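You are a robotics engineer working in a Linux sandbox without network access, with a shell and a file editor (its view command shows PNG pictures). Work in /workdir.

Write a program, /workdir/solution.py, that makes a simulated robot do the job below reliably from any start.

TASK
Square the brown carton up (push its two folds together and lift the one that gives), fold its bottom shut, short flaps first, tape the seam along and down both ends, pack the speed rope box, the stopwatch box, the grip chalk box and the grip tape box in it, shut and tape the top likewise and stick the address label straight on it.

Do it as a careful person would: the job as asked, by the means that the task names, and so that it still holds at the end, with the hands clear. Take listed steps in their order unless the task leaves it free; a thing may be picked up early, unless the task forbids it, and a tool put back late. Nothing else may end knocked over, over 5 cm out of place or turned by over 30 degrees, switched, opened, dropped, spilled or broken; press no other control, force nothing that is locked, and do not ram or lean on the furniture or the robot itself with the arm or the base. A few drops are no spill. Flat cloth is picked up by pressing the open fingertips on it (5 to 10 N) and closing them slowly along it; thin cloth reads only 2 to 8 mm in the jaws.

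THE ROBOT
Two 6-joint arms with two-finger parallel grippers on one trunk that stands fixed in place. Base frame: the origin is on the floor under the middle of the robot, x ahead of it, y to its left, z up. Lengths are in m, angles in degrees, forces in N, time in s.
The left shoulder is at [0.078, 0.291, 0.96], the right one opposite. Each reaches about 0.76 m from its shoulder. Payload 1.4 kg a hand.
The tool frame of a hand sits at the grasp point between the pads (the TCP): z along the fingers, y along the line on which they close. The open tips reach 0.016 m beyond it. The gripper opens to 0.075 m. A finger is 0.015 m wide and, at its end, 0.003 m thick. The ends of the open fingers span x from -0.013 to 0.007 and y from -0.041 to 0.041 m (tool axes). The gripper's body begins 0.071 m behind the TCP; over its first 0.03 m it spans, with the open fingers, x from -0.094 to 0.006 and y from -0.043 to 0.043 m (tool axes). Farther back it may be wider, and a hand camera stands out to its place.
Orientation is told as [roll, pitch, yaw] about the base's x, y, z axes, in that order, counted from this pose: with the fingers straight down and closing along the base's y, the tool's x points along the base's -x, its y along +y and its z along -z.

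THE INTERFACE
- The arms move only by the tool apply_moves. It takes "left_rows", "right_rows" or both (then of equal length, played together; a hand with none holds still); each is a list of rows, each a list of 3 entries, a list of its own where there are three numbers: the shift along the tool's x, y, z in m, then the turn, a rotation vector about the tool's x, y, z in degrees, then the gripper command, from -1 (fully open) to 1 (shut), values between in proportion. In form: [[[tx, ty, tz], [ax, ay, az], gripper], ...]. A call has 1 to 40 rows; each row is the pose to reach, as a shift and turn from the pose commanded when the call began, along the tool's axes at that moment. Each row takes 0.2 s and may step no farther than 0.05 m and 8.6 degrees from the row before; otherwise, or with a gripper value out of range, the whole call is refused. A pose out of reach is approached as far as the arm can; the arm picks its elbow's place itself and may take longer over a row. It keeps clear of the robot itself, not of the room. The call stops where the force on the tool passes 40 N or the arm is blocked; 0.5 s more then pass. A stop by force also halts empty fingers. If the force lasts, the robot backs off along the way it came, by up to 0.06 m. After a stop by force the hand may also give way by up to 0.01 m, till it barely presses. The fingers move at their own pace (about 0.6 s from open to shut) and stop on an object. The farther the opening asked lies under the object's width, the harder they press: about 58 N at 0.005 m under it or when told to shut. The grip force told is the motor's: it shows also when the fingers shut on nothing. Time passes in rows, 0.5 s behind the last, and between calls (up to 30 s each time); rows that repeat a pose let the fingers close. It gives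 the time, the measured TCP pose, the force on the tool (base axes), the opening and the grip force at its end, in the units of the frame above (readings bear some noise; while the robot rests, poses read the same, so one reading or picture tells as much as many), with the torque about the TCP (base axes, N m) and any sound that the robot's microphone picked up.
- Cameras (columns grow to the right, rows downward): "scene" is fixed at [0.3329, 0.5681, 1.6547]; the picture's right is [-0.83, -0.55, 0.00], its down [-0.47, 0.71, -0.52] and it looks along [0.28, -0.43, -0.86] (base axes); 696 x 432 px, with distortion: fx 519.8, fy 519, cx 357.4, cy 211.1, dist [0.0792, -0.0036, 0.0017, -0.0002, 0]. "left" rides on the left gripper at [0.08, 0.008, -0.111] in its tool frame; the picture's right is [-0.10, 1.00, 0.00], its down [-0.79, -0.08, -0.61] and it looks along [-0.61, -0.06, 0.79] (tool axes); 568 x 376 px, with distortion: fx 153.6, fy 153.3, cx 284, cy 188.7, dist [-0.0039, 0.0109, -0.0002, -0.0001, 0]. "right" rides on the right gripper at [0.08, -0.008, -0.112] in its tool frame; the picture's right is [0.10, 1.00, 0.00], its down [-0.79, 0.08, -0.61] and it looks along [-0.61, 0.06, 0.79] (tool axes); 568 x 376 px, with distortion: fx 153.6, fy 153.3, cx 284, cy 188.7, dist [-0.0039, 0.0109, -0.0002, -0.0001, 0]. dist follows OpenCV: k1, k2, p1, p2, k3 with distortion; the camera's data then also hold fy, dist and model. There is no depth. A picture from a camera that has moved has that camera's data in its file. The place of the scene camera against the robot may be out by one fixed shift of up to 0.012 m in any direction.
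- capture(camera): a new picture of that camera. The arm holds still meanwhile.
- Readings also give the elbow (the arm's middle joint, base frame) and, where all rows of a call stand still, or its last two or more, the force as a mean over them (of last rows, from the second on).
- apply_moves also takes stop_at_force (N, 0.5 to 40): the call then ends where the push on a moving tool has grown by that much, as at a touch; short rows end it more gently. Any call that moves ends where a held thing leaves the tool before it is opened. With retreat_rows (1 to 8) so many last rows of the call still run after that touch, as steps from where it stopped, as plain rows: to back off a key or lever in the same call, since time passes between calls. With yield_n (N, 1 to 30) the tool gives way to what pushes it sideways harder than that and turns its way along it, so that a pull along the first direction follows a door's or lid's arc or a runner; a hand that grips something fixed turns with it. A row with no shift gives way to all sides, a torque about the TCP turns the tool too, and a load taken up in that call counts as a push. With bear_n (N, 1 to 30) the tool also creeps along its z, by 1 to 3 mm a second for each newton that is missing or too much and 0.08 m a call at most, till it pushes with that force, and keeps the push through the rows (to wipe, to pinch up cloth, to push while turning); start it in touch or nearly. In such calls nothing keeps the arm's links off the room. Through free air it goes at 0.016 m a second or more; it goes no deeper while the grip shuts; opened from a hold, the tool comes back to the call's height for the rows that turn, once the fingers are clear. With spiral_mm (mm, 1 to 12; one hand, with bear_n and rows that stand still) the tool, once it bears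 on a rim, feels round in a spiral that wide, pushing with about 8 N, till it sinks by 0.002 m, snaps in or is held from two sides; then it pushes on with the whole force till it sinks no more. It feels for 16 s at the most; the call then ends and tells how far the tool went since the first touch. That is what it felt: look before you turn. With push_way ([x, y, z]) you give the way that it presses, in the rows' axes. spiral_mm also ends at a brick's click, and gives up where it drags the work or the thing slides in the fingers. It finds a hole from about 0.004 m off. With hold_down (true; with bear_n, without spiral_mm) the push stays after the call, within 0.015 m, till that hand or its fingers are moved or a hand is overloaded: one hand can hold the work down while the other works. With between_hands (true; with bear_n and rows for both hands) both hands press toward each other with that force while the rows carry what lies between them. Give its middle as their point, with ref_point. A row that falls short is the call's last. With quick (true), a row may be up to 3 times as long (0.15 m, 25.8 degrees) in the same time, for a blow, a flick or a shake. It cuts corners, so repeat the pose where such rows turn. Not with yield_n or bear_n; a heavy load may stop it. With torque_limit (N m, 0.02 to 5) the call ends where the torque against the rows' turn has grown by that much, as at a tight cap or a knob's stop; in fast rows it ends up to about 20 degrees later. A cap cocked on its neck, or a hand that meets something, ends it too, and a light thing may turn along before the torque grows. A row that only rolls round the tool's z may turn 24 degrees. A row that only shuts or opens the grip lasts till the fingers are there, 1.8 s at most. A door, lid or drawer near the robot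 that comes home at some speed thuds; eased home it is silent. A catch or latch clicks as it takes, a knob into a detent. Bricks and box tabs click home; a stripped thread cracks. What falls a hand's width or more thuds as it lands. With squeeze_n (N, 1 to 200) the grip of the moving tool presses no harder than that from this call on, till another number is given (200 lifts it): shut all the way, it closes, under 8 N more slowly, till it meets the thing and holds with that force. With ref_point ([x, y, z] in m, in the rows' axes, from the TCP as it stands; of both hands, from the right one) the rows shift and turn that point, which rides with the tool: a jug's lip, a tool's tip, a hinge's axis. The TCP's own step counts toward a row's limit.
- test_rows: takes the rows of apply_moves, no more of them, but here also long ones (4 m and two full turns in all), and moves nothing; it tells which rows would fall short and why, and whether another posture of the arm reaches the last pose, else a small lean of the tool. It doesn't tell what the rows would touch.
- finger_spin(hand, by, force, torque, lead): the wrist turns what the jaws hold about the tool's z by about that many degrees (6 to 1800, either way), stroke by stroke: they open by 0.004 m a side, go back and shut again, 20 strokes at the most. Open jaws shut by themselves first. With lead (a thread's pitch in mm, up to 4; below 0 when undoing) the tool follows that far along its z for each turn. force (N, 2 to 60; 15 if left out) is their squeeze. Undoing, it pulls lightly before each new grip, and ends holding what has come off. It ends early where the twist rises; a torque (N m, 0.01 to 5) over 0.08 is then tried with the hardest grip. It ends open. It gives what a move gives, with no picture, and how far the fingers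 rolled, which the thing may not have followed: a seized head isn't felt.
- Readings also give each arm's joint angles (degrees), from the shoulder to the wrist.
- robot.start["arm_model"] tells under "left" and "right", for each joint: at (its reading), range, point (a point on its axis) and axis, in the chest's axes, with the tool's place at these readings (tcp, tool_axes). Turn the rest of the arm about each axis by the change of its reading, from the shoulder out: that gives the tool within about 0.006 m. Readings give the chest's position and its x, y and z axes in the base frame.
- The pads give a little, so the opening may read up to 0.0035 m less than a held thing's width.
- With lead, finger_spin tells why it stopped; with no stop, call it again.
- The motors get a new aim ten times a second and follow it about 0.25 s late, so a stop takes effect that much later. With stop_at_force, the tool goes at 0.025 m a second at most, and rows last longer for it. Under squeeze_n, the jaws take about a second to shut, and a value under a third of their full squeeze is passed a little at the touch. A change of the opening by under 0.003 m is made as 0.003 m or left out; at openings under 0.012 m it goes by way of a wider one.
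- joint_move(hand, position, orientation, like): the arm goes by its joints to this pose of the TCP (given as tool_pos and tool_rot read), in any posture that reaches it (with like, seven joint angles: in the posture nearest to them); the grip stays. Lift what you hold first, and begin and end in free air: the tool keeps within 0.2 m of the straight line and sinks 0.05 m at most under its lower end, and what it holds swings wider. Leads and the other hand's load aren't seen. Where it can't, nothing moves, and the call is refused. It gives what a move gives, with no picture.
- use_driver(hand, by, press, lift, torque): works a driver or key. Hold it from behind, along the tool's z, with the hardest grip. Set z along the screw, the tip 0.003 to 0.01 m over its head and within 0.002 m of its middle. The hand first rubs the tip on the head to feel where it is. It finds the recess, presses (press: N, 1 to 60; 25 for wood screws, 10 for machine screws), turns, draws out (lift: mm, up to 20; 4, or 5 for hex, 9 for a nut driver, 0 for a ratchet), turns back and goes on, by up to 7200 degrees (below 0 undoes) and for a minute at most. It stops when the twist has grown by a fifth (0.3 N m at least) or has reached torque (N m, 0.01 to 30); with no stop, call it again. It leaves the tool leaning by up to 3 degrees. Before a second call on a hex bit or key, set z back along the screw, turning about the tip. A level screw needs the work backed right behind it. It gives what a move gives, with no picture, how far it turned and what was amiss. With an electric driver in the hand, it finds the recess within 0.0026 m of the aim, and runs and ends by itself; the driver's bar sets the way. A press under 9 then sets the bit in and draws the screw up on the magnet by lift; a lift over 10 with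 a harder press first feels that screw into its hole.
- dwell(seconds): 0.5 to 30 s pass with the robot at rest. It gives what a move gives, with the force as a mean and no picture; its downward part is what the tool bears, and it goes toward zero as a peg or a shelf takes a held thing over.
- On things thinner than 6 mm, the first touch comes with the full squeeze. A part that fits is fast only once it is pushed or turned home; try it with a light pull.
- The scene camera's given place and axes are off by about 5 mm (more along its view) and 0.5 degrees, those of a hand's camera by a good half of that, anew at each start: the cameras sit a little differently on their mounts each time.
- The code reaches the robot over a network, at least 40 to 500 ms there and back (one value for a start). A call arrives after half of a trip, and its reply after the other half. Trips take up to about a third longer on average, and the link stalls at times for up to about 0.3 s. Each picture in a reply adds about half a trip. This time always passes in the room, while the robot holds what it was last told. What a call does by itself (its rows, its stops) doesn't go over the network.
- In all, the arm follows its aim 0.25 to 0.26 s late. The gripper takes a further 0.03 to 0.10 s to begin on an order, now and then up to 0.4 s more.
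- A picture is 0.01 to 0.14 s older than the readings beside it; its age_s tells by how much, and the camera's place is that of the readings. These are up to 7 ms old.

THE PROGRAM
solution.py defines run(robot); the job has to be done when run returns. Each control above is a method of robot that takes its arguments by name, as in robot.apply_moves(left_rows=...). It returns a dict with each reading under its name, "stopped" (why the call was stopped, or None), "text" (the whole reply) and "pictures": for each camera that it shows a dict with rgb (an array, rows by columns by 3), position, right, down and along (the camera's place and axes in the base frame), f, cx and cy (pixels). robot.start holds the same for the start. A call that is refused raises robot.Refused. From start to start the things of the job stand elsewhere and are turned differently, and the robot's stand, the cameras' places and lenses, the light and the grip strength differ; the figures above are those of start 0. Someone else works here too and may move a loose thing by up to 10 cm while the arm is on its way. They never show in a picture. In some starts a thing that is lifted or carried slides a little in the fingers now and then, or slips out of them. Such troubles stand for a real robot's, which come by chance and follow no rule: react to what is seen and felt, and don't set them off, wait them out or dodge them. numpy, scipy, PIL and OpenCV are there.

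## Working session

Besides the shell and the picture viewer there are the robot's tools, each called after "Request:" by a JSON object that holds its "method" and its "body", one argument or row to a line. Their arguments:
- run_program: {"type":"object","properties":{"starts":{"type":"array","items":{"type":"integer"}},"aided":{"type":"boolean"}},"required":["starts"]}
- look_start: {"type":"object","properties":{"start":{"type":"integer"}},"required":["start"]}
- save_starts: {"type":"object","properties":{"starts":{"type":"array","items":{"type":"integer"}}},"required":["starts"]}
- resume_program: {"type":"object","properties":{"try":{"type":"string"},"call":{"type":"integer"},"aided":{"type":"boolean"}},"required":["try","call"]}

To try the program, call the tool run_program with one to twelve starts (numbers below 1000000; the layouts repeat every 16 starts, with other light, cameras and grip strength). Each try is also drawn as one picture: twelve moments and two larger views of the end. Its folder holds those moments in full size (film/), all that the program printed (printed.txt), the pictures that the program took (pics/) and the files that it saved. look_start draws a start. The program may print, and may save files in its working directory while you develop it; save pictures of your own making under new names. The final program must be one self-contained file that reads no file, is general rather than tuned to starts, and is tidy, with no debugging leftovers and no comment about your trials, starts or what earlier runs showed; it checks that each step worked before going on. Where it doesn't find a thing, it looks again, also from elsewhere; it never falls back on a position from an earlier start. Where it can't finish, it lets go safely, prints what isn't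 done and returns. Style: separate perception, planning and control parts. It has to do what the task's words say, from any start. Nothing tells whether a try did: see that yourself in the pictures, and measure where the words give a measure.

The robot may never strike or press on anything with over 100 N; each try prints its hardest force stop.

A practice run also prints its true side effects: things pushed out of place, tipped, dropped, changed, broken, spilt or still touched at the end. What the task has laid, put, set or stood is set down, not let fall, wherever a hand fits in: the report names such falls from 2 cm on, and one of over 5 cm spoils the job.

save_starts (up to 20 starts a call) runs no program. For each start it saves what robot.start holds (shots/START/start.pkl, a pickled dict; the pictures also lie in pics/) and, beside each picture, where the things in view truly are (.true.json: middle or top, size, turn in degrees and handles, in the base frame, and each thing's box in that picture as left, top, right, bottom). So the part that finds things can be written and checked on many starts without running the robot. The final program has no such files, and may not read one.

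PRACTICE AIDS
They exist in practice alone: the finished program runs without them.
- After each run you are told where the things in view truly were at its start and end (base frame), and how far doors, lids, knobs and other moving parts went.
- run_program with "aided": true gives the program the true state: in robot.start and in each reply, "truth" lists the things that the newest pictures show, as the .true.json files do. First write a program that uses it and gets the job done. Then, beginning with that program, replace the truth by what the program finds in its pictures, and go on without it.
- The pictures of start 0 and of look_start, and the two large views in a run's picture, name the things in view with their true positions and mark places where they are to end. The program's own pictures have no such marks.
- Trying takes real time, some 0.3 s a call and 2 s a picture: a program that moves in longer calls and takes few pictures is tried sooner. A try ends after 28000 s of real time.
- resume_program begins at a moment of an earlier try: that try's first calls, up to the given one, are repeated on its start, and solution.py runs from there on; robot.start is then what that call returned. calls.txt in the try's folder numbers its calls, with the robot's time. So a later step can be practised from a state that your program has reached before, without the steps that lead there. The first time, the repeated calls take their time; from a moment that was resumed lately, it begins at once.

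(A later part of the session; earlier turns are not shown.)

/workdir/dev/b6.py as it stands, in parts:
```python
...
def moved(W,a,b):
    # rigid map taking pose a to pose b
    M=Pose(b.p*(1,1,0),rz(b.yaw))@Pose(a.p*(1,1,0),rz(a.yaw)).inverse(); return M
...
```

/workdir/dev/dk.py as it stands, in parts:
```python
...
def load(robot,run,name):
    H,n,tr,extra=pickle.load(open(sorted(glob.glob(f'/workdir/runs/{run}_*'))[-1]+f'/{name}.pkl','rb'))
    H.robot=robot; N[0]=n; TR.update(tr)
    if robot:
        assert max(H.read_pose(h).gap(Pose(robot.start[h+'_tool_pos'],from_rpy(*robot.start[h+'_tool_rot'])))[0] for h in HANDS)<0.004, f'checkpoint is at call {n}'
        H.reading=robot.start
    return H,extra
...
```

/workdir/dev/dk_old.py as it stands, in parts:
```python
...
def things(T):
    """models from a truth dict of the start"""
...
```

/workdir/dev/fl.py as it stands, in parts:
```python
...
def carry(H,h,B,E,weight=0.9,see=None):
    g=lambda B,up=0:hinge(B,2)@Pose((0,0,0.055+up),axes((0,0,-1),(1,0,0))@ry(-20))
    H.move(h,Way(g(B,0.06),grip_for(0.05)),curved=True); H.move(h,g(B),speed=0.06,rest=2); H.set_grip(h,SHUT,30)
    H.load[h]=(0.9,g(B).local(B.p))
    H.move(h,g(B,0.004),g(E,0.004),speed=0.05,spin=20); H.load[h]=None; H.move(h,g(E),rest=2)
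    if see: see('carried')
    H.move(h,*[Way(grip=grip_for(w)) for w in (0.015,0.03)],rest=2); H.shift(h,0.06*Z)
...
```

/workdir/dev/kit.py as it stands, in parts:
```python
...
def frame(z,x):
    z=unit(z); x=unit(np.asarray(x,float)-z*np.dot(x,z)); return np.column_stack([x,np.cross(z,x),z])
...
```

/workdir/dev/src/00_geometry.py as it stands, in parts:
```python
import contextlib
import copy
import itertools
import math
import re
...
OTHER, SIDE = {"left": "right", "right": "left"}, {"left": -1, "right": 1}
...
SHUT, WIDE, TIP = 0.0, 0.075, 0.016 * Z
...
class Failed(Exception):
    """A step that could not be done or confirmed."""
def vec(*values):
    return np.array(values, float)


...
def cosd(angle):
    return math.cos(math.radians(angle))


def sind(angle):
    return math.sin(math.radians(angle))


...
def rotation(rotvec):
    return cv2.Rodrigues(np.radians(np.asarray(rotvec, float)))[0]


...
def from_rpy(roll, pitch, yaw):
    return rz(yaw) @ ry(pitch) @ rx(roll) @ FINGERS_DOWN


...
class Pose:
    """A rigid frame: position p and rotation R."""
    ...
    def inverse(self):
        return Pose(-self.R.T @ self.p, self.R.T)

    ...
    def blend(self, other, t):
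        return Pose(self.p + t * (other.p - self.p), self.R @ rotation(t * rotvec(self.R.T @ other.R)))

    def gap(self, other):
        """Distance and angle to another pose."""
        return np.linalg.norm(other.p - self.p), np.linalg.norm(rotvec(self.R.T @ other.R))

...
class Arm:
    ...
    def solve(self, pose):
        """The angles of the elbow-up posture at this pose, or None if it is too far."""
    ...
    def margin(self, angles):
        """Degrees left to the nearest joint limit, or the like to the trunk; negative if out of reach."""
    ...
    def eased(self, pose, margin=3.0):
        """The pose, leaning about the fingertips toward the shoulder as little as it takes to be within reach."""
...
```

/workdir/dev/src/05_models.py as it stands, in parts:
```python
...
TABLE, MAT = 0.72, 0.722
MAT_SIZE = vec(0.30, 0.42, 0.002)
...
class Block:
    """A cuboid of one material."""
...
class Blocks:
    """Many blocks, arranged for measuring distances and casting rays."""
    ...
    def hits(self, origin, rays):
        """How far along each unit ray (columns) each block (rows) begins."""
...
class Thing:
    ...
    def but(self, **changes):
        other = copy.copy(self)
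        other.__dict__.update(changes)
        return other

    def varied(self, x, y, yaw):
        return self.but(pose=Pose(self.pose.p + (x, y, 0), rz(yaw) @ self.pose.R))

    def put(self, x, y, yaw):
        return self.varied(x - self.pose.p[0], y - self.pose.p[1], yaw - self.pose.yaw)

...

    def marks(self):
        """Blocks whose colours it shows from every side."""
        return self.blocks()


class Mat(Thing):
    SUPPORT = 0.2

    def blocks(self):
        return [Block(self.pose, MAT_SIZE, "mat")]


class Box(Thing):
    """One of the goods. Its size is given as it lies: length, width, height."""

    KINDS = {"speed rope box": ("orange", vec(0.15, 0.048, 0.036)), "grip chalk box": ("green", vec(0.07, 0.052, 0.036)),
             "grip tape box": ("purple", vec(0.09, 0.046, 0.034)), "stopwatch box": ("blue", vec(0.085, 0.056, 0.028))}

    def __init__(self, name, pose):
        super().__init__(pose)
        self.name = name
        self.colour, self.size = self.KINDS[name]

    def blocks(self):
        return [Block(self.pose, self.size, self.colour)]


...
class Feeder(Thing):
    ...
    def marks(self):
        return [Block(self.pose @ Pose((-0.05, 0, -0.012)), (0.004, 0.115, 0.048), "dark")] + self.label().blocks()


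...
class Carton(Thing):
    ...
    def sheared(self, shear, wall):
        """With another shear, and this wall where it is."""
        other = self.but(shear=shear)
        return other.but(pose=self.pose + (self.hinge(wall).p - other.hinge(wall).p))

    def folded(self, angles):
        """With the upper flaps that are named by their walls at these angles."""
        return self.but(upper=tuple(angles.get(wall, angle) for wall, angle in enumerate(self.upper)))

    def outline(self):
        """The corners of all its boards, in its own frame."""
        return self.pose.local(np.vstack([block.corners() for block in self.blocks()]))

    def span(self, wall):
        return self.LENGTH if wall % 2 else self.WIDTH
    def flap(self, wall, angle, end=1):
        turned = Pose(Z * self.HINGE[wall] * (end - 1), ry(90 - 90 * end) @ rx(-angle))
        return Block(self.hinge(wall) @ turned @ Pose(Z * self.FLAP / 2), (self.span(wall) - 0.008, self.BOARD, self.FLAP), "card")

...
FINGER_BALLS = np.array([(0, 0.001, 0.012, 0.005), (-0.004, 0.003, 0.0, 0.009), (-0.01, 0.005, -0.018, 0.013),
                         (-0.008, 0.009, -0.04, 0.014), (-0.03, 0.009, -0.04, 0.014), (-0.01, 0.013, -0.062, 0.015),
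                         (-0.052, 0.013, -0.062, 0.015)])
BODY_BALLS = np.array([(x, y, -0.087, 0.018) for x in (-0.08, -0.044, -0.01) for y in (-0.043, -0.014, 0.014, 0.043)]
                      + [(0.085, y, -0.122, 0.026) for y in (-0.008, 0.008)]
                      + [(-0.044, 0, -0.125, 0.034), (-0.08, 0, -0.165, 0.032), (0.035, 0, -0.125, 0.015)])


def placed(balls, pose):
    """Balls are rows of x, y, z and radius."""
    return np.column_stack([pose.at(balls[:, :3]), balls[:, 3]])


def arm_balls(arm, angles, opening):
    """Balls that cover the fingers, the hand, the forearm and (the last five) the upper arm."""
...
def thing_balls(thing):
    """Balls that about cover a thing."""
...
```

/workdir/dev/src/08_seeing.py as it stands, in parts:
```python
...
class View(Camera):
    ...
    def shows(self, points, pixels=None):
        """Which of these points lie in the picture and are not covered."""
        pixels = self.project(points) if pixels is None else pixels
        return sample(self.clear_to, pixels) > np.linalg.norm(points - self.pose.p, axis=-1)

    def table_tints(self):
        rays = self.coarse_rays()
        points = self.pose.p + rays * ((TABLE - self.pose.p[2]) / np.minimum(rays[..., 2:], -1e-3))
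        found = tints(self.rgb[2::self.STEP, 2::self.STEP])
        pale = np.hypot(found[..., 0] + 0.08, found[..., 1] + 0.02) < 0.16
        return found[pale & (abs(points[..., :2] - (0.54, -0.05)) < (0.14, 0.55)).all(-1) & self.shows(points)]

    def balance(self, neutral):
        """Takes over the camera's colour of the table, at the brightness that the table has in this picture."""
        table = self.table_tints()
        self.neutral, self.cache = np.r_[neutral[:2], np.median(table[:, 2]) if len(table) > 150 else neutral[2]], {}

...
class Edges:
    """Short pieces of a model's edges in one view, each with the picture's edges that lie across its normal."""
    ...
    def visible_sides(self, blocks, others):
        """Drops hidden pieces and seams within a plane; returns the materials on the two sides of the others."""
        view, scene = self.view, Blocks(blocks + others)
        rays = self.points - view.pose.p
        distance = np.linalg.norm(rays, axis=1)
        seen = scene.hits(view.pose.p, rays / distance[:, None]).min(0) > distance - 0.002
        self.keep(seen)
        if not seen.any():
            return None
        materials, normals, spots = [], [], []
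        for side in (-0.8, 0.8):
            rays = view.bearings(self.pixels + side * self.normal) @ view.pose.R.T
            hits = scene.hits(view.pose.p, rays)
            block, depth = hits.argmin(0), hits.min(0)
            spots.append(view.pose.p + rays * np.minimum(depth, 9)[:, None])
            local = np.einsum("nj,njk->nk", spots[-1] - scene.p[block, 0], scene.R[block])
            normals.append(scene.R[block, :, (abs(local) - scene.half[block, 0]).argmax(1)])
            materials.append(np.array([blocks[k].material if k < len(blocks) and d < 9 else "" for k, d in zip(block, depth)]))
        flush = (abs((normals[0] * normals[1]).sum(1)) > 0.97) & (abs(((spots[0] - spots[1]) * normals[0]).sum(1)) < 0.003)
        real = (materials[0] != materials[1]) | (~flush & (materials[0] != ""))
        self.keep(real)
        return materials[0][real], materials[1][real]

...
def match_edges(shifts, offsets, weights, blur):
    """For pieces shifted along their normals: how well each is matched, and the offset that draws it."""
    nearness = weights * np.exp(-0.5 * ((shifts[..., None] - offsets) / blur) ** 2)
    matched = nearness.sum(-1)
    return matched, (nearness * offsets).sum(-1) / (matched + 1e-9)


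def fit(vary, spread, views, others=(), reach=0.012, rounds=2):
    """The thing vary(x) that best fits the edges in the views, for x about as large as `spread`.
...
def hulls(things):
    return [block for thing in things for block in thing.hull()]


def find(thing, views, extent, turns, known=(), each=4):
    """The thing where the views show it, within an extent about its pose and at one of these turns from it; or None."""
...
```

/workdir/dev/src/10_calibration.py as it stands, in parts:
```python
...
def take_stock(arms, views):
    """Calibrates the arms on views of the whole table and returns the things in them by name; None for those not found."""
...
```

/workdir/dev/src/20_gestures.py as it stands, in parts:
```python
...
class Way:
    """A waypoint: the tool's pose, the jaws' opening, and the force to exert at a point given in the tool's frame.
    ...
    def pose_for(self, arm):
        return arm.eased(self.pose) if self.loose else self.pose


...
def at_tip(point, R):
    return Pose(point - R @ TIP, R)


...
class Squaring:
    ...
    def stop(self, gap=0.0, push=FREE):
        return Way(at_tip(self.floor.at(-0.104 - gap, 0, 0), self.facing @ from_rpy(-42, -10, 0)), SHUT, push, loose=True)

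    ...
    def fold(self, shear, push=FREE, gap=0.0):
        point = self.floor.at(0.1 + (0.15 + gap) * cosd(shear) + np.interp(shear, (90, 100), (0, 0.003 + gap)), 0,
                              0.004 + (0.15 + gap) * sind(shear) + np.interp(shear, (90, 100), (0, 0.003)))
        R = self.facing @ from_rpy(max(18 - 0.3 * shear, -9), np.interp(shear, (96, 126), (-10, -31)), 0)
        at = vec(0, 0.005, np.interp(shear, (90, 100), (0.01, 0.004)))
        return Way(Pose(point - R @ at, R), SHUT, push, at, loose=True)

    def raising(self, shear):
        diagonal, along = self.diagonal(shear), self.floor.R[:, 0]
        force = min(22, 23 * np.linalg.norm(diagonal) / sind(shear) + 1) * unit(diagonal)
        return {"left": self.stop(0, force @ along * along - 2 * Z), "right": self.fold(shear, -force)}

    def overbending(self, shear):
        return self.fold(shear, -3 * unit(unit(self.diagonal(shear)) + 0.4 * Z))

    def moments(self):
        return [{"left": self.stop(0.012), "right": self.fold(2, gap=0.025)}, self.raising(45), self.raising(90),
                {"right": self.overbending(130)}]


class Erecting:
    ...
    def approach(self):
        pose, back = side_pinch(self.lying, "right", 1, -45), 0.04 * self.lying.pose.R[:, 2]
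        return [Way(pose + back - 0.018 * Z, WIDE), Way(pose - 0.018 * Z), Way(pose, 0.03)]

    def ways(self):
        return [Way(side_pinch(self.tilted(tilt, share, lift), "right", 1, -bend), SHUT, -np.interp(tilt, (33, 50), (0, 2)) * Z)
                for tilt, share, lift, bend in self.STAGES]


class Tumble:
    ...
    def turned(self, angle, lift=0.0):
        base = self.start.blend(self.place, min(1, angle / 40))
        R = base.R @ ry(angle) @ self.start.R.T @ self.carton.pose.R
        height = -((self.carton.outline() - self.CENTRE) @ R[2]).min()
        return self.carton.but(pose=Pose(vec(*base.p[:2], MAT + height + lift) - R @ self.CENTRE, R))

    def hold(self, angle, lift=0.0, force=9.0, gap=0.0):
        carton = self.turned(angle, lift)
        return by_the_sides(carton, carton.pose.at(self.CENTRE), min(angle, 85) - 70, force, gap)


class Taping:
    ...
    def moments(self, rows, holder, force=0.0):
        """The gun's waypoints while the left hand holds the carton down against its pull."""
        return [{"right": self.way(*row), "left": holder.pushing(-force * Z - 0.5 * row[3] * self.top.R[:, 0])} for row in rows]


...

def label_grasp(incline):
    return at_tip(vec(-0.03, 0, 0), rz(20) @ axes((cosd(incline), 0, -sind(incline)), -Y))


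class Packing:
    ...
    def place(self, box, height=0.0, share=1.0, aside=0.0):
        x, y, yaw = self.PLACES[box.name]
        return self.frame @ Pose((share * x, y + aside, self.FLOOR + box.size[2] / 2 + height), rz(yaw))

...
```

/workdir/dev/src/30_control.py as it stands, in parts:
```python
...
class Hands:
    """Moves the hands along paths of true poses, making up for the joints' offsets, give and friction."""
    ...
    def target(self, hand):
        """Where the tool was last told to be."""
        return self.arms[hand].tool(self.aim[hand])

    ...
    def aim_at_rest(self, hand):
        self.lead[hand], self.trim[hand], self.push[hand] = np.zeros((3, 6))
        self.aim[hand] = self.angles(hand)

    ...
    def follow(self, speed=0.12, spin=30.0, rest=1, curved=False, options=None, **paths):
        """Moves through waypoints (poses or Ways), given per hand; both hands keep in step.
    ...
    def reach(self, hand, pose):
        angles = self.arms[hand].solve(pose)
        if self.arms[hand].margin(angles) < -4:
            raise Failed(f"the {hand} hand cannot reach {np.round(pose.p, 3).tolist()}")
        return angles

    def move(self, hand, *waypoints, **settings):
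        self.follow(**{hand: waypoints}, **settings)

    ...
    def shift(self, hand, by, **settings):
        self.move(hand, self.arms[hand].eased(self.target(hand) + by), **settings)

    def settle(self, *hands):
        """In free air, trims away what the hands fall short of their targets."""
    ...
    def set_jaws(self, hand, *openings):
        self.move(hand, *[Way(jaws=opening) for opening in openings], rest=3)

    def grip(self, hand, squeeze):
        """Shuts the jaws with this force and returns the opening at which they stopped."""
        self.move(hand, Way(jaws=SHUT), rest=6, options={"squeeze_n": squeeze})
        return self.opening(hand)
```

```bash
cd /workdir/dev
cat > src/25_planning.py <<'E'


# =====================================================================================
# Planning: places, grasps, viewpoints and routes
# =====================================================================================

HOME, PARK, HIGH = vec(5, 10, 85, 65, 90, 0), vec(-15, 10, 85, 65, 90, 0), vec(0, 5, 70, 60, 90, 0)
LOOKOUTS = [vec(*posture) for posture in itertools.product((-15, 0, 15, 30), (-10, 12, 35), (65, 85, 105), (25, 55, 80), (60, 90, 120), (0,))]
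SIDE_ZONE = Block(Pose((0.5, -0.855, TABLE)), (1.0, 0.4, 0.15))
NOTHING = np.zeros((0, 4))


def clearance(balls, obstacles):
    return (obstacles.distances(balls[:, :3]) - balls[:, 3]).min(initial=1.0)


def apart(first, second):
    """The gap between two arms' balls. The robot keeps a wide berth about its upper arms."""
    radii = [balls[:, 3] + 0.04 * (np.arange(len(balls)) >= len(balls) - 5) for balls in (first, second)]
    return (np.linalg.norm(first[:, None, :3] - second[:, :3], axis=-1) - radii[0][:, None] - radii[1]).min()


class Limb:
    """An arm as it stands, with its jaws' opening and the balls, in the tool's frame, of what it carries."""

    def __init__(self, arm, angles, jaws, cargo=NOTHING):
        self.arm, self.angles, self.jaws, self.cargo = arm, angles, jaws, cargo

    def at(self, angles):
        return Limb(self.arm, angles, self.jaws, self.cargo)

    def balls(self):
        return np.vstack([placed(self.cargo, self.arm.tool(self.angles)), arm_balls(self.arm, self.angles, self.jaws)])

    def ways_off(self):
        """Postures above this one."""
        tool = self.arm.tool(self.angles)
        shifts = (0.05 * Z, 0.12 * Z, 0.04 * Z - 0.06 * tool.R[:, 2])
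        postures = [self.arm.solve(self.arm.eased(tool + shift)) for shift in shifts]
        return [posture for posture in postures if self.arm.margin(posture) > 0]


class Needs:
    """What a place has to allow: the shapes that stand there, the hands' moments, and the balls of what the hands carry."""

    def __init__(self, shapes, moments, **cargo):
        self.shapes, self.moments, self.cargo = shapes, moments, cargo


class Planner:
    """Plans among the things as they were last seen. An ease of 1 is comfortable, one of 0 only just possible."""

    def __init__(self, arms, things):
        self.arms, self.things = arms, things

    def others(self, *names):
        return [thing for name, thing in self.things.items() if thing and name not in names + ("mat",)]

    def obstacles(self, *without):
        return Blocks([SIDE_ZONE] + hulls(self.others(*without)))

    def table(self):
        return Blocks([Block(self.things["mat"].pose @ Pose((0.5 - MAT_SIZE[0] / 2, 0, -0.1)), (1, 2, 0.2))])

    def overhang(self, points):
        """How far these points stand out over the mat, and over the table's front edge."""
        local = self.things["mat"].pose.local(points)[:, :2]
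        return max(0, (abs(local) - MAT_SIZE[:2] / 2).max()), max(0, (-local[:, 0] - MAT_SIZE[0] / 2).max())

    def ease(self, needs, *without, enough=-9.0):
        """The ease of the tightest moment; gives up once it is under `enough`."""
        obstacles, table = self.obstacles(*without), self.table()
        worst = min([1.0] + [clearance(thing_balls(shape), obstacles) / 0.012 for shape in needs.shapes])
        for moment in needs.moments:
            bodies = []
            for hand, way in moment.items():
                arm = self.arms[hand]
                pose = arm.eased(way.pose, 8) if way.loose else way.pose
                angles = arm.solve(pose)
                worst = min(worst, arm.margin(angles) / 8, 1 - pose.gap(way.pose)[1] / 40)
                if worst < enough or angles is None:
                    return worst
                bodies.append(Limb(arm, angles, WIDE if way.jaws is None else way.jaws, needs.cargo.get(hand, NOTHING)).balls())
                worst = min(worst, clearance(bodies[-1], obstacles) / 0.012, clearance(bodies[-1][-ABOVE_FINGERS:], table) / 0.012)
            if len(bodies) == 2:
                worst = min(worst, apart(*bodies) / 0.012)
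        return worst

    def station(self, name, wish, needs, turns=(0,), reach=0.12):
        """The thing at the place near the wished one where needs(thing) are best met."""
        steps = np.arange(-reach, reach + 1e-6, 0.015)
        options = sorted((math.hypot(x, y) / 0.3 + abs(turn) / 70, x, y, turn) for x in steps for y in steps for turn in turns)
        best, best_score = wish, -9.0
        for cost, x, y, turn in options:
            if 1 - cost < best_score:
                break
            there = wish.varied(x, y, turn)
            off_mat, off_table = self.overhang(there.footing())
            cost += min(off_mat, 0.03) / 0.15 * isinstance(wish, Carton) + off_table / 0.02
            if 1 - cost > best_score:
                score = self.ease(needs(there), name, enough=best_score + cost) - cost
                if score > best_score:
                    best, best_score = there, score
        return best

    def glide(self, name, thing, goal, *hindrances):
        """Poses by which a thing slides to its goal without touching the others, and the clearance that it keeps."""
        obstacles = Blocks([SIDE_ZONE] + hulls(self.others(name) + list(hindrances)))
        balls = placed(thing_balls(thing), thing.pose.inverse())
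        wanted = min(0.012, *(clearance(placed(balls, pose), obstacles) - 0.002 for pose in (thing.pose, goal.pose)))

        def room(path):
            poses = [a.blend(b, t) for a, b in zip([thing.pose] + path, path) for t in np.linspace(0.1, 1, 10)]
            return min(wanted, *(clearance(placed(balls, pose), obstacles) for pose in poses))

        detours = sorted(itertools.product((-0.1, -0.05, 0, 0.05), (-0.1, -0.05, 0, 0.05, 0.1), (0.1, 0.5, 0.9)), key=lambda d: math.hypot(*d[:2]))
        halfway = (thing.pose.p + goal.pose.p) / 2
        path = [goal.pose]
        if room(path) < wanted:
            path = max([path] + [[Pose(halfway + (x, y, 0), thing.pose.blend(goal.pose, t).R), goal.pose] for x, y, t in detours], key=room)
        return path, room(path)

    def route(self, limb, goal, other):
        """The postures by which an arm gets to its goal, and by how much it keeps more than the wanted clearance."""
        obstacles, table, beside, arm = self.obstacles(), self.table(), other.balls(), limb.arm

        def room(angles):
            balls = limb.at(angles).balls()
            return min(clearance(balls, obstacles), clearance(balls, table), apart(balls, beside) + 0.005, (arm.margin(angles) + 3) / 100)

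        ends = [(arm.tool(angles).p, room(angles) - 0.004) for angles in (limb.angles, goal)]

        @functools.cache
        def slack(a, b):
            postures = np.linspace(nodes[a], nodes[b], 2 + int(abs(nodes[a] - nodes[b]).max() / 3))[1:]
            return min(room(q) - min(0.025, *(least + 0.1 * np.linalg.norm(arm.tool(q).p - p) for p, least in ends)) for q in postures)

        nodes, stages = [limb.angles, goal], []
        for postures in (limb.ways_off(), [HOME, PARK, HIGH], limb.at(goal).ways_off()):
            stages.append([()] + [(len(nodes) + k,) for k in range(len(postures))])
            nodes += postures
        paths = sorted(((0, *sum(vias, ()), 1) for vias in itertools.product(*stages)),
                       key=lambda path: sum(abs(nodes[a] - nodes[b]) @ (2, 2, 1.5, 1, 1, 0.5) + 5 for a, b in zip(path, path[1:])))
        best = max(paths, key=lambda path: 0) if False else None
        for path in paths:
            least = min(slack(a, b) for a, b in zip(path, path[1:]))
            if best is None or least > best[1]:
                best = [nodes[k] for k in path[1:]], least
            if least >= 0:
                break
        return best

    def routes(self, limbs, goals):
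        """The hands' routes in the order in which they are best taken, and their least slack."""
        best = None
        for order in itertools.permutations(goals):
            now, plan, least = dict(limbs), [], 1.0
            for hand in order:
                postures, slack = self.route(now[hand], goals[hand], now[OTHER[hand]])
                now[hand], least = now[hand].at(goals[hand]), min(least, slack)
                plan.append((hand, postures))
            if best is None or least > best[1]:
                best = plan, least
            if least >= 0:
                break
        return best

    def lookout(self, limb, other, lens, points, hiding, seen_from):
        """The posture that shows these points best, past the hiding blocks and from elsewhere than the places seen from."""
        arm, lens, beside, hiding = limb.arm, copy.copy(lens), other.balls(), Blocks(hiding)

        def worth(angles):
            lens.pose = arm.tool(angles) @ arm.mount
            rays = points - lens.pose.p
            distances = np.linalg.norm(rays, axis=1)
            rays, centres = rays / distances[:, None], beside[:, :3] - lens.pose.p
            along = rays @ centres.T
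            behind_arm = ((centres ** 2).sum(1) - along ** 2 < beside[:, 3] ** 2) & (along > 0) & (along < distances[:, None])
            seen = lens.shows(points) & ~behind_arm.any(1) & (hiding.hits(lens.pose.p, rays).min(0, initial=9) > distances)
            novelty = min([1.0] + [np.linalg.norm(lens.pose.p - place) / 0.2 for place in seen_from])
            return (seen * np.minimum(1, 0.25 / distances)).mean() * (0.2 + 0.8 * novelty) - abs(angles - limb.angles).max() / 600

        obstacles, table = self.obstacles(), self.table()
        for angles in sorted(LOOKOUTS + [limb.angles], key=worth, reverse=True):
            balls = limb.at(angles).balls()
            if angles is limb.angles or min(clearance(balls, obstacles), clearance(balls, table) - 0.03, apart(balls, beside),
                                            arm.margin(angles) / 200) > 0.04:
                return angles
E
python - <<'E'
import re
f='/workdir/dev/src/25_planning.py'; s=open(f).read()
s=s.replace("        best = max(paths, key=lambda path: 0) if False else None\n","        best = None\n"); open(f,'w').write(s)
f='/workdir/dev/src/00_geometry.py'; s=open(f).read()
s=s.replace("import copy\nimport itertools","import copy\nimport functools\nimport itertools"); open(f,'w').write(s)
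f='/workdir/dev/src/05_models.py'; s=open(f).read()
s=s.replace('''    def marks(self):
        """Blocks whose colours it shows from every side."""
        return self.blocks()
''','''    def marks(self):
        """Blocks whose colours it shows from every side."""
        return self.blocks()

    def corners(self):
        return np.vstack([block.corners() for block in self.blocks()])

    def footing(self):
        """The points that have to stand over the table."""
        return self.pose.p[None]
''')
s=s.replace('''    def outline(self):
        """The corners of all its boards, in its own frame."""
        return self.pose.local(np.vstack([block.corners() for block in self.blocks()]))

''','''    def footing(self):
        return np.vstack([wall.corners() for wall in self.blocks()[:4]])

''')
s=s.replace('''def placed(balls, pose):''','''ABOVE_FINGERS = len(BODY_BALLS) + 13


def placed(balls, pose):''').replace('''(0.035, 0, -0.125, 0.015)])


ABOVE''','''(0.035, 0, -0.125, 0.015)])
ABOVE''')
open(f,'w').write(s)
f='/workdir/dev/src/20_gestures.py'; s=open(f).read()
s=s.replace("self.carton.outline() - self.CENTRE","self.carton.pose.local(self.carton.corners()) - self.CENTRE"); open(f,'w').write(s)
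f='/workdir/dev/src/08_seeing.py'; s=open(f).read()
s=s.replace('''        materials, normals, spots = [], [], []
''','''        own = {block.material for block in blocks}
        kinds = np.array([block.material if block.material in own else "" for block in blocks + others])
        materials, normals, spots = [], [], []
''').replace('''materials.append(np.array([blocks[k].material if k < len(blocks) and d < 9 else "" for k, d in zip(block, depth)]))''','''materials.append(np.where(depth < 9, kinds[block], ""))''')
open(f,'w').write(s)
E
cat > src/12_tracking.py <<'E'


# =====================================================================================
# Perception: following the things through the job
# =====================================================================================

def by_score(thing):
    return thing.score


def recognise(guesses, views, known, extent=0.12, turns=30):
    """The best fit at one of the guesses or within an extent about the first; None if the views do not bear it out."""
    others = hulls(known)
    fits = [fit(guess.varied, (0.008, 0.008, 5), views, others, 0.016) for guess in guesses]
    fits.append(find(guesses[0], views, (extent, extent), np.arange(-turns, turns + 1, 6), known, each=2))
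    best = max(filter(None, fits), key=by_score)
    return best if best.support > best.SUPPORT else None


def edge_score(blocks, views, others):
    """How well the views bear out the edges of these blocks, just where they are."""
    edges = [Edges(view, blocks, others, 0.004) for view in views]
    offsets, weights = np.vstack([e.offsets for e in edges]), np.vstack([e.weights for e in edges])
    matched = match_edges(np.zeros(len(offsets)), offsets, weights, 1.3)[0]
    return (np.log(1 + matched / 0.15) - 0.5).sum() / 3


def fit_carton(carton, views, known, flaps):
    """The carton with its shear and these upper flaps as the views show them. Each flap has a range of angles."""
    others = hulls(known)
    for wall, (low, high) in flaps.items():
        rest = others + [block for k, block in enumerate(carton.blocks()) if k != 4 + wall]
        carton = carton.folded({wall: max(np.arange(low, high + 1, 5), key=lambda angle: edge_score([carton.flap(wall, angle)], views, rest)
                                          - min(abs(angle - carton.upper[wall]) / 15, 2))})

    def vary(x, y, yaw, shear, *bends):
        bent = carton.folded({wall: carton.upper[wall] + bend for wall, bend in zip(flaps, bends)})
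        return bent.sheared(carton.shear + shear, 3).varied(x, y, yaw)

    return fit(vary, (0.004, 0.004, 2, 3) + (4,) * len(flaps), views, others, 0.01)


def fit_in_hand(thing, tool, views, others):
    """A thing, given in the tool's frame, where it has slid to between the jaws."""
    def vary(x, y, z, *turn):
        return thing.but(pose=tool @ Pose((x, y, z), rotation(turn)) @ thing.pose)

    found = fit(vary, (0.005, 0.001, 0.005, 1, 6, 1), views, others, 0.016)
    return found.but(pose=tool.inverse() @ found.pose)
E
```

```text
(no output)
```

```bash
cd /workdir/dev; python - <<'E'
f='/workdir/dev/src/25_planning.py'; s=open(f).read()
a=s.index('class Needs:'); b=s.index('class Planner:')
s=s[:a]+s[b:]
a=s.index('    def overhang('); b=s.index('    def glide(')
s=s[:a]+'''    def overhang(self, thing):
        """What it counts against a place that the thing stands out over the table's front edge, or the carton over the mat."""
        local = self.things["mat"].pose.local(thing.footing())[:, :2]
        off_table, off_mat = (-local[:, 0] - MAT_SIZE[0] / 2).max(), (abs(local) - MAT_SIZE[:2] / 2).max()
        return max(0, off_table - 0.03) / 0.03 + np.clip(off_mat - 0.03, 0, 0.05) / 0.25 * isinstance(thing, Carton)

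    def ease(self, name, shapes, moments, enough=-9.0):
        """The ease with which these shapes of a thing, and the hands at these moments, fit in; gives up under `enough`."""
        obstacles, table = self.obstacles(name), self.table()
        worst = min([1.0] + [clearance(thing_balls(shape), obstacles) / 0.012 for shape in shapes])
        for moment in moments:
            bodies = []
            for hand, way in moment.items():
                arm = self.arms[hand]
                pose = arm.eased(way.pose, 8) if way.loose else way.pose
                angles = arm.solve(pose)
                worst = min(worst, arm.margin(angles) / 8, 1 - pose.gap(way.pose)[1] / 40)
                if worst < enough or angles is None:
                    return worst
                bodies.append(arm_balls(arm, angles, WIDE if way.jaws is None else way.jaws))
                worst = min(worst, clearance(bodies[-1], obstacles) / 0.012, clearance(bodies[-1][2 * len(FINGER_BALLS):], table) / 0.012)
            if len(bodies) == 2:
                worst = min(worst, apart(*bodies) / 0.012)
        return worst

    def merit(self, name, thing, needs, enough=-9.0):
        """How good the thing's place is for needs(thing), which gives shapes and moments."""
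        overhang = self.overhang(thing)
        return -9.0 if 1 - overhang < enough else self.ease(name, *needs(thing), enough + overhang) - overhang

    def station(self, name, wish, needs, turns=(0,), reach=0.12):
        """The thing at the best place near the wished one."""
        steps = np.arange(-reach, reach + 1e-6, 0.015)
        best, best_score = wish, -9.0
        for cost, *change in sorted((math.hypot(x, y) / 0.3 + abs(turn) / 70, x, y, turn) for x in steps for y in steps for turn in turns):
            if 1 - cost < best_score:
                break
            score = self.merit(name, wish.varied(*change), needs, best_score + cost) - cost
            if score > best_score:
                best, best_score = wish.varied(*change), score
        return best

'''+s[b:]
s=s.replace('''    def route(self, limb''','''    def box_holds(self, name):
        """The ways to take hold of a box where it lies, best first: score, hand and grasp."""
        box, holds = self.things[name], []
        for cost, grasp, opening in box_holds(box):
            if holds and 1 - cost < holds[0][0] - 0.4:
                break
            for hand in HANDS:
                way = Way(box.pose @ grasp, opening)
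                score = self.ease(name, [], [{hand: way}], enough=0.2)
                if score > 0.2:
                    holds = sorted(holds + [(score - cost, hand, Way(grasp, opening))], key=lambda hold: -hold[0])
        return holds

    def route(self, limb''')
open(f,'w').write(s)
f='/workdir/dev/src/05_models.py'; s=open(f).read()
s=s.replace("ABOVE_FINGERS = len(BODY_BALLS) + 13\n",""); open(f,'w').write(s)
f='/workdir/dev/src/20_gestures.py'; s=open(f).read()
s=s.replace('''def label_grasp(incline):''','''def box_holds(box):
    """Grasps with what they cost and the opening that they need, cheapest first. Skewed ones reach farther."""
    holds = []
    for lean, roll, twist, flip in itertools.product((0, -15, 15, 25, 35, 45, 50), (0, -10, 10, -20, 20), (0, -10, 10, -20, 20), (0, 180)):
        width = box.size[1] / cosd(twist) / cosd(roll)
        opening = width + (0.015 + 0.02 * sind(abs(lean))) * abs(sind(twist)) + 0.012
        height = max(box.size[2] - 0.02, 0.003 + opening / 2 * abs(sind(roll)) + 0.0075 * sind(abs(lean)))
        if opening <= WIDE and height + width / 2 * abs(sind(roll)) <= box.size[2] - 0.006:
            grasp = at_tip(vec(0, 0, height - box.size[2] / 2), rz(twist + flip) @ rx(roll) @ from_rpy(0, -lean, 0))
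            holds.append((abs(lean) / 120 + (abs(roll) + abs(twist)) / 50, grasp, min(WIDE, opening + 0.01)))
    return sorted(holds, key=lambda hold: hold[0])


def label_grasp(incline):''')
s=s.replace('''    def moments(self):
        return [{"left": self.stop(0.012), "right": self.fold(2, gap=0.025)}, self.raising(45), self.raising(90),
                {"right": self.overbending(130)}]
''','''    def around(self, shear, left, right, push=FREE):
        """Both fingertips at these gaps from the folds."""
        return {"left": self.stop(left, push), "right": self.fold(shear, gap=right)}
''')
s=s.replace('''        return [Way(pose + back - 0.018 * Z, WIDE), Way(pose - 0.018 * Z), Way(pose, 0.03)]''','''        return [Way(pose + back - 0.018 * Z, WIDE), Way(pose - 0.018 * Z, WIDE), Way(pose, 0.03)]''')
s+='''

def label_press(place, x=0.02, y=0.0, push=FREE):
    return Way(at_tip(place.at(x, y, 0), rz(place.yaw - 10) @ from_rpy(-35, -25, 0)), SHUT, push, loose=True)
'''
open(f,'w').write(s)
E
cat > src/35_worker.py <<'E'


# =====================================================================================
# Control: going about, looking, taking and setting down
# =====================================================================================

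# Joint angles for the survey, the same for both arms.
SURVEY = [(5, 10, 85, 80, 90, 0), (-20, 35, 75, 60, 55, 10), (-15, 15, 115, 25, 110, -35), (0, -10, 130, 55, 65, -45),
          (15, 45, 55, 80, 80, -85), (28, 20, 100, 75, 100, -10), (20, 35, 90, 35, 85, 45), (5, 45, 65, 75, 120, 80),
          (-25, 10, 115, 65, 125, -10), (-5, 55, 40, 85, 85, -15), (15, -15, 120, 75, 90, 10), (-15, 10, 85, 65, 90, 0)]


class Cargo:
    """A thing in the jaws, in the tool's frame, with the opening that it gave and the place that it was taken from."""

    def __init__(self, name, origin, grasp, width):
        self.name, self.origin, self.width = name, origin, width
        self.thing = origin.but(pose=grasp.inverse())

    @property
    def grasp(self):
        return self.thing.pose.inverse()


class Worker:
    """Joins eyes, plans and hands, and keeps what is known of the things."""

    def __init__(self, robot):
        self.hands, self.things = Hands(robot), {}
        self.planner = Planner(self.hands.arms, self.things)
        self.cargo, self.pinching, self.first_seen = {}, set(), {}
        self.lens, self.neutral = {}, {}

    @property
    def carton(self):
        return self.things["carton"]

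    def idle(self, hand):
        return hand not in self.cargo and hand not in self.pinching and not self.hands.push[hand].any()

    def until(self, done, act, what, tries=3):
        """Acts until it is seen to be done; picks itself up after mishaps."""
        for _ in range(tries):
            if done():
                return
            try:
                act()
            except Failed as mishap:
                print(f"While trying to {what}: {mishap}")
                self.recover()
        if not done():
            raise Failed(f"could not {what}")

    def recover(self):
        """Takes the hands off everything but what they still carry, and looks at the carton anew."""
        for hand in HANDS:
            if hand in self.cargo and not self.holds(hand):
                self.release(hand, self.cargo[hand].origin.put(*self.hands.pose(hand).p[:2], self.cargo[hand].origin.pose.yaw))
            with contextlib.suppress(Failed):
                self.back_off(hand)
        self.look("carton", *self.carton.likely_upsets(), flaps=self.carton.loose_flaps())

    def back_off(self, hand):
        hands = self.hands
        hands.move(hand, Way(push=FREE))
        if hand not in self.cargo:
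            hands.load[hand] = None
            self.pinching.discard(hand)
            if hands.opening(hand) > 0.001:
                hands.set_jaws(hand, min(WIDE, hands.opening(hand) + 0.012))
        tool = hands.target(hand)
        if tool.p[2] < 0.98:
            hands.move(hand, Way(tool) + (0.05 * Z - 0.03 * tool.R[:, 2]), speed=0.06)

    # ---- free motion

    def limbs(self):
        hands = self.hands
        return {hand: Limb(hands.arms[hand], hands.aim[hand], hands.jaws[hand] if hand not in self.cargo else self.cargo[hand].width,
                           thing_balls(self.cargo[hand].thing) if hand in self.cargo else NOTHING) for hand in HANDS}

    def go(self, **ways):
        """Takes the hands through free air to these waypoints; an idle hand makes room."""
        hands = self.hands
        goals = {hand: hands.reach(hand, way.pose_for(hands.arms[hand])) for hand, way in ways.items()}
        plan, slack = self.planner.routes(self.limbs(), goals)
        for hand in set(HANDS) - set(ways):
            if slack < 0 and self.idle(hand):
                plan, slack = max((plan, slack), self.planner.routes(self.limbs(), {hand: PARK, **goals}), key=lambda option: option[1])
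        if slack < -0.035:
            raise Failed("there is no free way for the hands")
        for hand, postures in plan:
            path = [Way(hands.arms[hand].tool(posture), push=FREE) for posture in postures]
            jaws = ways[hand].jaws if hand in ways and hand not in self.cargo else None
            hands.move(hand, *path, Way(jaws=jaws), curved=True, speed=0.12 if hand in self.cargo else 0.2, spin=40, rest=2)

    def take_posture(self, **postures):
        self.go(**{hand: Way(self.hands.arms[hand].tool(posture)) for hand, posture in postures.items()})

    def park(self, *hands):
        self.take_posture(**dict.fromkeys(hands, PARK))

    # ---- looking

    def survey(self):
        """Looks at the table from many postures, calibrates the arms and finds all things."""
        hands, views = self.hands, []
        for posture in SURVEY:
            hands.follow(speed=0.2, spin=40, rest=4, curved=True, **{hand: [hands.arms[hand].tool(vec(*posture))] for hand in HANDS})
            views += [hands.picture(hand) for hand in HANDS]
        self.stock(views)

    def stock(self, views):
        for view in views:
            self.lens[view.name] = copy.copy(view)
            self.lens[view.name].clear_to = np.where(view.hidden, 0, 9).astype(np.float32)
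        for hand in HANDS:
            self.neutral[hand] = np.median(np.vstack([view.table_tints() for view in views if view.name == hand]), 0)
        for view in views:
            view.balance(self.neutral[view.name])
        self.things.update(take_stock(self.hands.arms, views))
        for hand in HANDS:
            self.hands.aim_at_rest(hand)
        self.first_seen = dict(self.things)

    def picture(self, hand):
        view = self.hands.picture(hand)
        view.balance(self.neutral[hand])
        return view

    def view(self, hand, points, hiding, earlier=()):
        """A picture of these points; an idle hand first goes where it sees them well, and otherwise than the earlier views."""
        if self.idle(hand):
            limbs = self.limbs()
            posture = self.planner.lookout(limbs[hand], limbs[OTHER[hand]], self.lens[hand], points, hiding, [v.pose.p for v in earlier])
            if posture is not limbs[hand].angles:
                self.take_posture(**{hand: posture})
        return self.picture(hand)

    def in_sight(self, name):
        """All other things that may hide the named one."""
        return self.planner.others(name) + [cargo.thing.but(pose=self.hands.pose(hand) @ cargo.thing.pose)
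                                            for hand, cargo in self.cargo.items() if cargo.name != name]

    def look(self, name, *guesses, hands=HANDS, views=(), flaps=()):
        """Finds a thing anew, at one of the guesses or around the first, and looks again from elsewhere until it has."""
        guesses, views = guesses or (self.things[name],), list(views)
        self.things[name] = guesses[0]
        for extent, turns in ((0.12, 30), (0.12, 30), (0.2, 90), (0.35, 180)):
            known = self.in_sight(name)
            for hand in hands if not views or extent > 0.12 else ():
                views.append(self.view(hand, guesses[0].corners(), hulls(known), views))
            found = self.identify(name, guesses, views, known, extent, turns, flaps)
            if found:
                self.things[name] = found
                return found
            views, hands = (views, HANDS) if extent > 0.12 else ([], hands)
        raise Failed(f"the {name} is nowhere to be seen")

    def identify(self, name, guesses, views, known, extent, turns, flaps):
        found = recognise(guesses, views, known, extent, turns)
        return fit_carton(found, views, known, flaps) if found and name == "carton" else found

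    def confirm(self, name, *hands):
        """Makes sure, from where the hands are about to take hold, that the thing has not been moved."""
        before, poses = self.things[name], [self.hands.target(hand) for hand in hands]
        found = self.look(name, hands=hands, views=[self.picture(hand) for hand in hands])
        distance, angle = found.pose.gap(before.pose)
        if distance > 0.015 or angle > 10:
            raise Failed(f"the {name} has been moved")
        if any(pose.gap(self.hands.target(hand))[0] > 0.001 for hand, pose in zip(hands, poses)):
            self.go(**{hand: Way(pose) for hand, pose in zip(hands, poses)})
        return found

    def check_cargo(self, hand, views):
        """Takes over how the thing lies in the jaws, and returns the grasp."""
        cargo = self.cargo[hand]
        found = fit_in_hand(cargo.thing, self.hands.pose(hand), views, hulls(self.in_sight(cargo.name)))
        if not self.holds(hand):
            raise Failed(f"the {cargo.name} has slipped out of the fingers")
        if found.support > found.SUPPORT:
            cargo.thing = found
        return cargo.grasp

    # ---- taking and setting down

    def holds(self, hand):
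        return self.hands.opening(hand) > 0.5 * self.cargo[hand].width

    def descend(self, hand, pose, back):
        """Brings the hand exactly to a pose, from this far back."""
        hands = self.hands
        hands.move(hand, Way(pose) + back, rest=2)
        hands.settle(hand)
        hands.move(hand, pose, speed=0.05, rest=2)
        if np.linalg.norm(hands.lag(hand)) > 0.009:
            raise Failed("the fingers met something")

    def pick(self, hand, name, grasp, width, squeeze, back=Z):
        """Takes hold of a thing; the grasp is a waypoint in its frame."""
        self.go(**{hand: Way(self.things[name].pose @ grasp.pose, grasp.jaws) + 0.09 * back})
        thing = self.confirm(name, hand)
        self.descend(hand, thing.pose @ grasp.pose, 0.04 * back)
        opening = self.hands.grip(hand, squeeze)
        if not width - 0.005 < opening < width + 0.012:
            raise Failed(f"the fingers did not get hold of the {name}")
        self.cargo[hand], self.things[name] = Cargo(name, thing, grasp.pose, opening), None
        self.hands.load[hand] = thing.WEIGHT, grasp.pose.local(thing.CENTRE_OF_MASS)

    def release(self, hand, thing):
        self.things[self.cargo.pop(hand).name], self.hands.load[hand] = thing, None

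    def set_down(self, hand, thing, jaws):
        """Lowers what the hand holds from just above this place, lets go of it and rises."""
        hands, pose = self.hands, thing.pose @ self.cargo[hand].grasp
        hands.move(hand, pose + 0.002 * Z, speed=0.05, rest=2)
        self.release(hand, thing)
        hands.move(hand, pose, Way(jaws=jaws), rest=4)
        hands.move(hand, Way(pose) + 0.07 * Z)

    def carry(self, hand, thing, jaws):
        """Carries what the hand holds to this place, low over the table, and sets it down."""
        self.hands.shift(hand, 0.03 * Z)
        self.go(**{hand: Way(thing.pose @ self.cargo[hand].grasp) + 0.03 * Z})
        self.set_down(hand, thing, jaws)

    def pinch(self, hand, pose_on, back, jaws=0.05, squeeze=30):
        """Takes hold of a flap at pose_on(carton)."""
        self.go(**{hand: Way(pose_on(self.carton), jaws) + back})
        self.hands.move(hand, pose_on(self.carton), speed=0.06, rest=2)
        self.close_on_flap(hand, squeeze)

    def close_on_flap(self, hand, squeeze):
        self.pinching.add(hand)
        if not 0.001 < self.hands.grip(hand, squeeze) < 0.01:
            raise Failed("the fingers did not get hold of the flap")

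    def unpinch(self, hand, away, openings=(0.015, 0.03)):
        self.hands.move(hand, *[Way(jaws=opening, push=FREE) for opening in openings], rest=2)
        self.pinching.discard(hand)
        self.hands.shift(hand, away, speed=0.08)
E
python - <<'E'
f='/workdir/dev/src/05_models.py'; s=open(f).read()
s=s.replace('''    def __init__(self, name, pose):
        super().__init__(pose)
        self.name = name''','''    def __init__(self, name, pose):
        super().__init__(pose)
        self.name = name''').replace('''"stopwatch box": ("blue", vec(0.085, 0.056, 0.028))}
''','''"stopwatch box": ("blue", vec(0.085, 0.056, 0.028))}
    CENTRE_OF_MASS, WEIGHT = FREE, 1.1
''')
s=s.replace('''    def footing(self):
        return np.vstack([wall''','''    def stands(self):
        return self.pose.R[2, 2] > 0.9

    def loose_flaps(self):
        """The ranges in which the upper flaps may be found."""
        return dict.fromkeys(range(4), (-70, 90)) if self.stands() else {}

    def likely_upsets(self):
        """Itself, and how it may lie after a mishap."""
        if abs(self.pose.R[2, 1]) > 0.9:
            return [self] + [self.sheared(shear, 3) for shear in (3.4, 25, 40, 55, 70, 82)]
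        return [self]

    def footing(self):
        return np.vstack([wall''')
open(f,'w').write(s)
E
```

```text
(no output)
```

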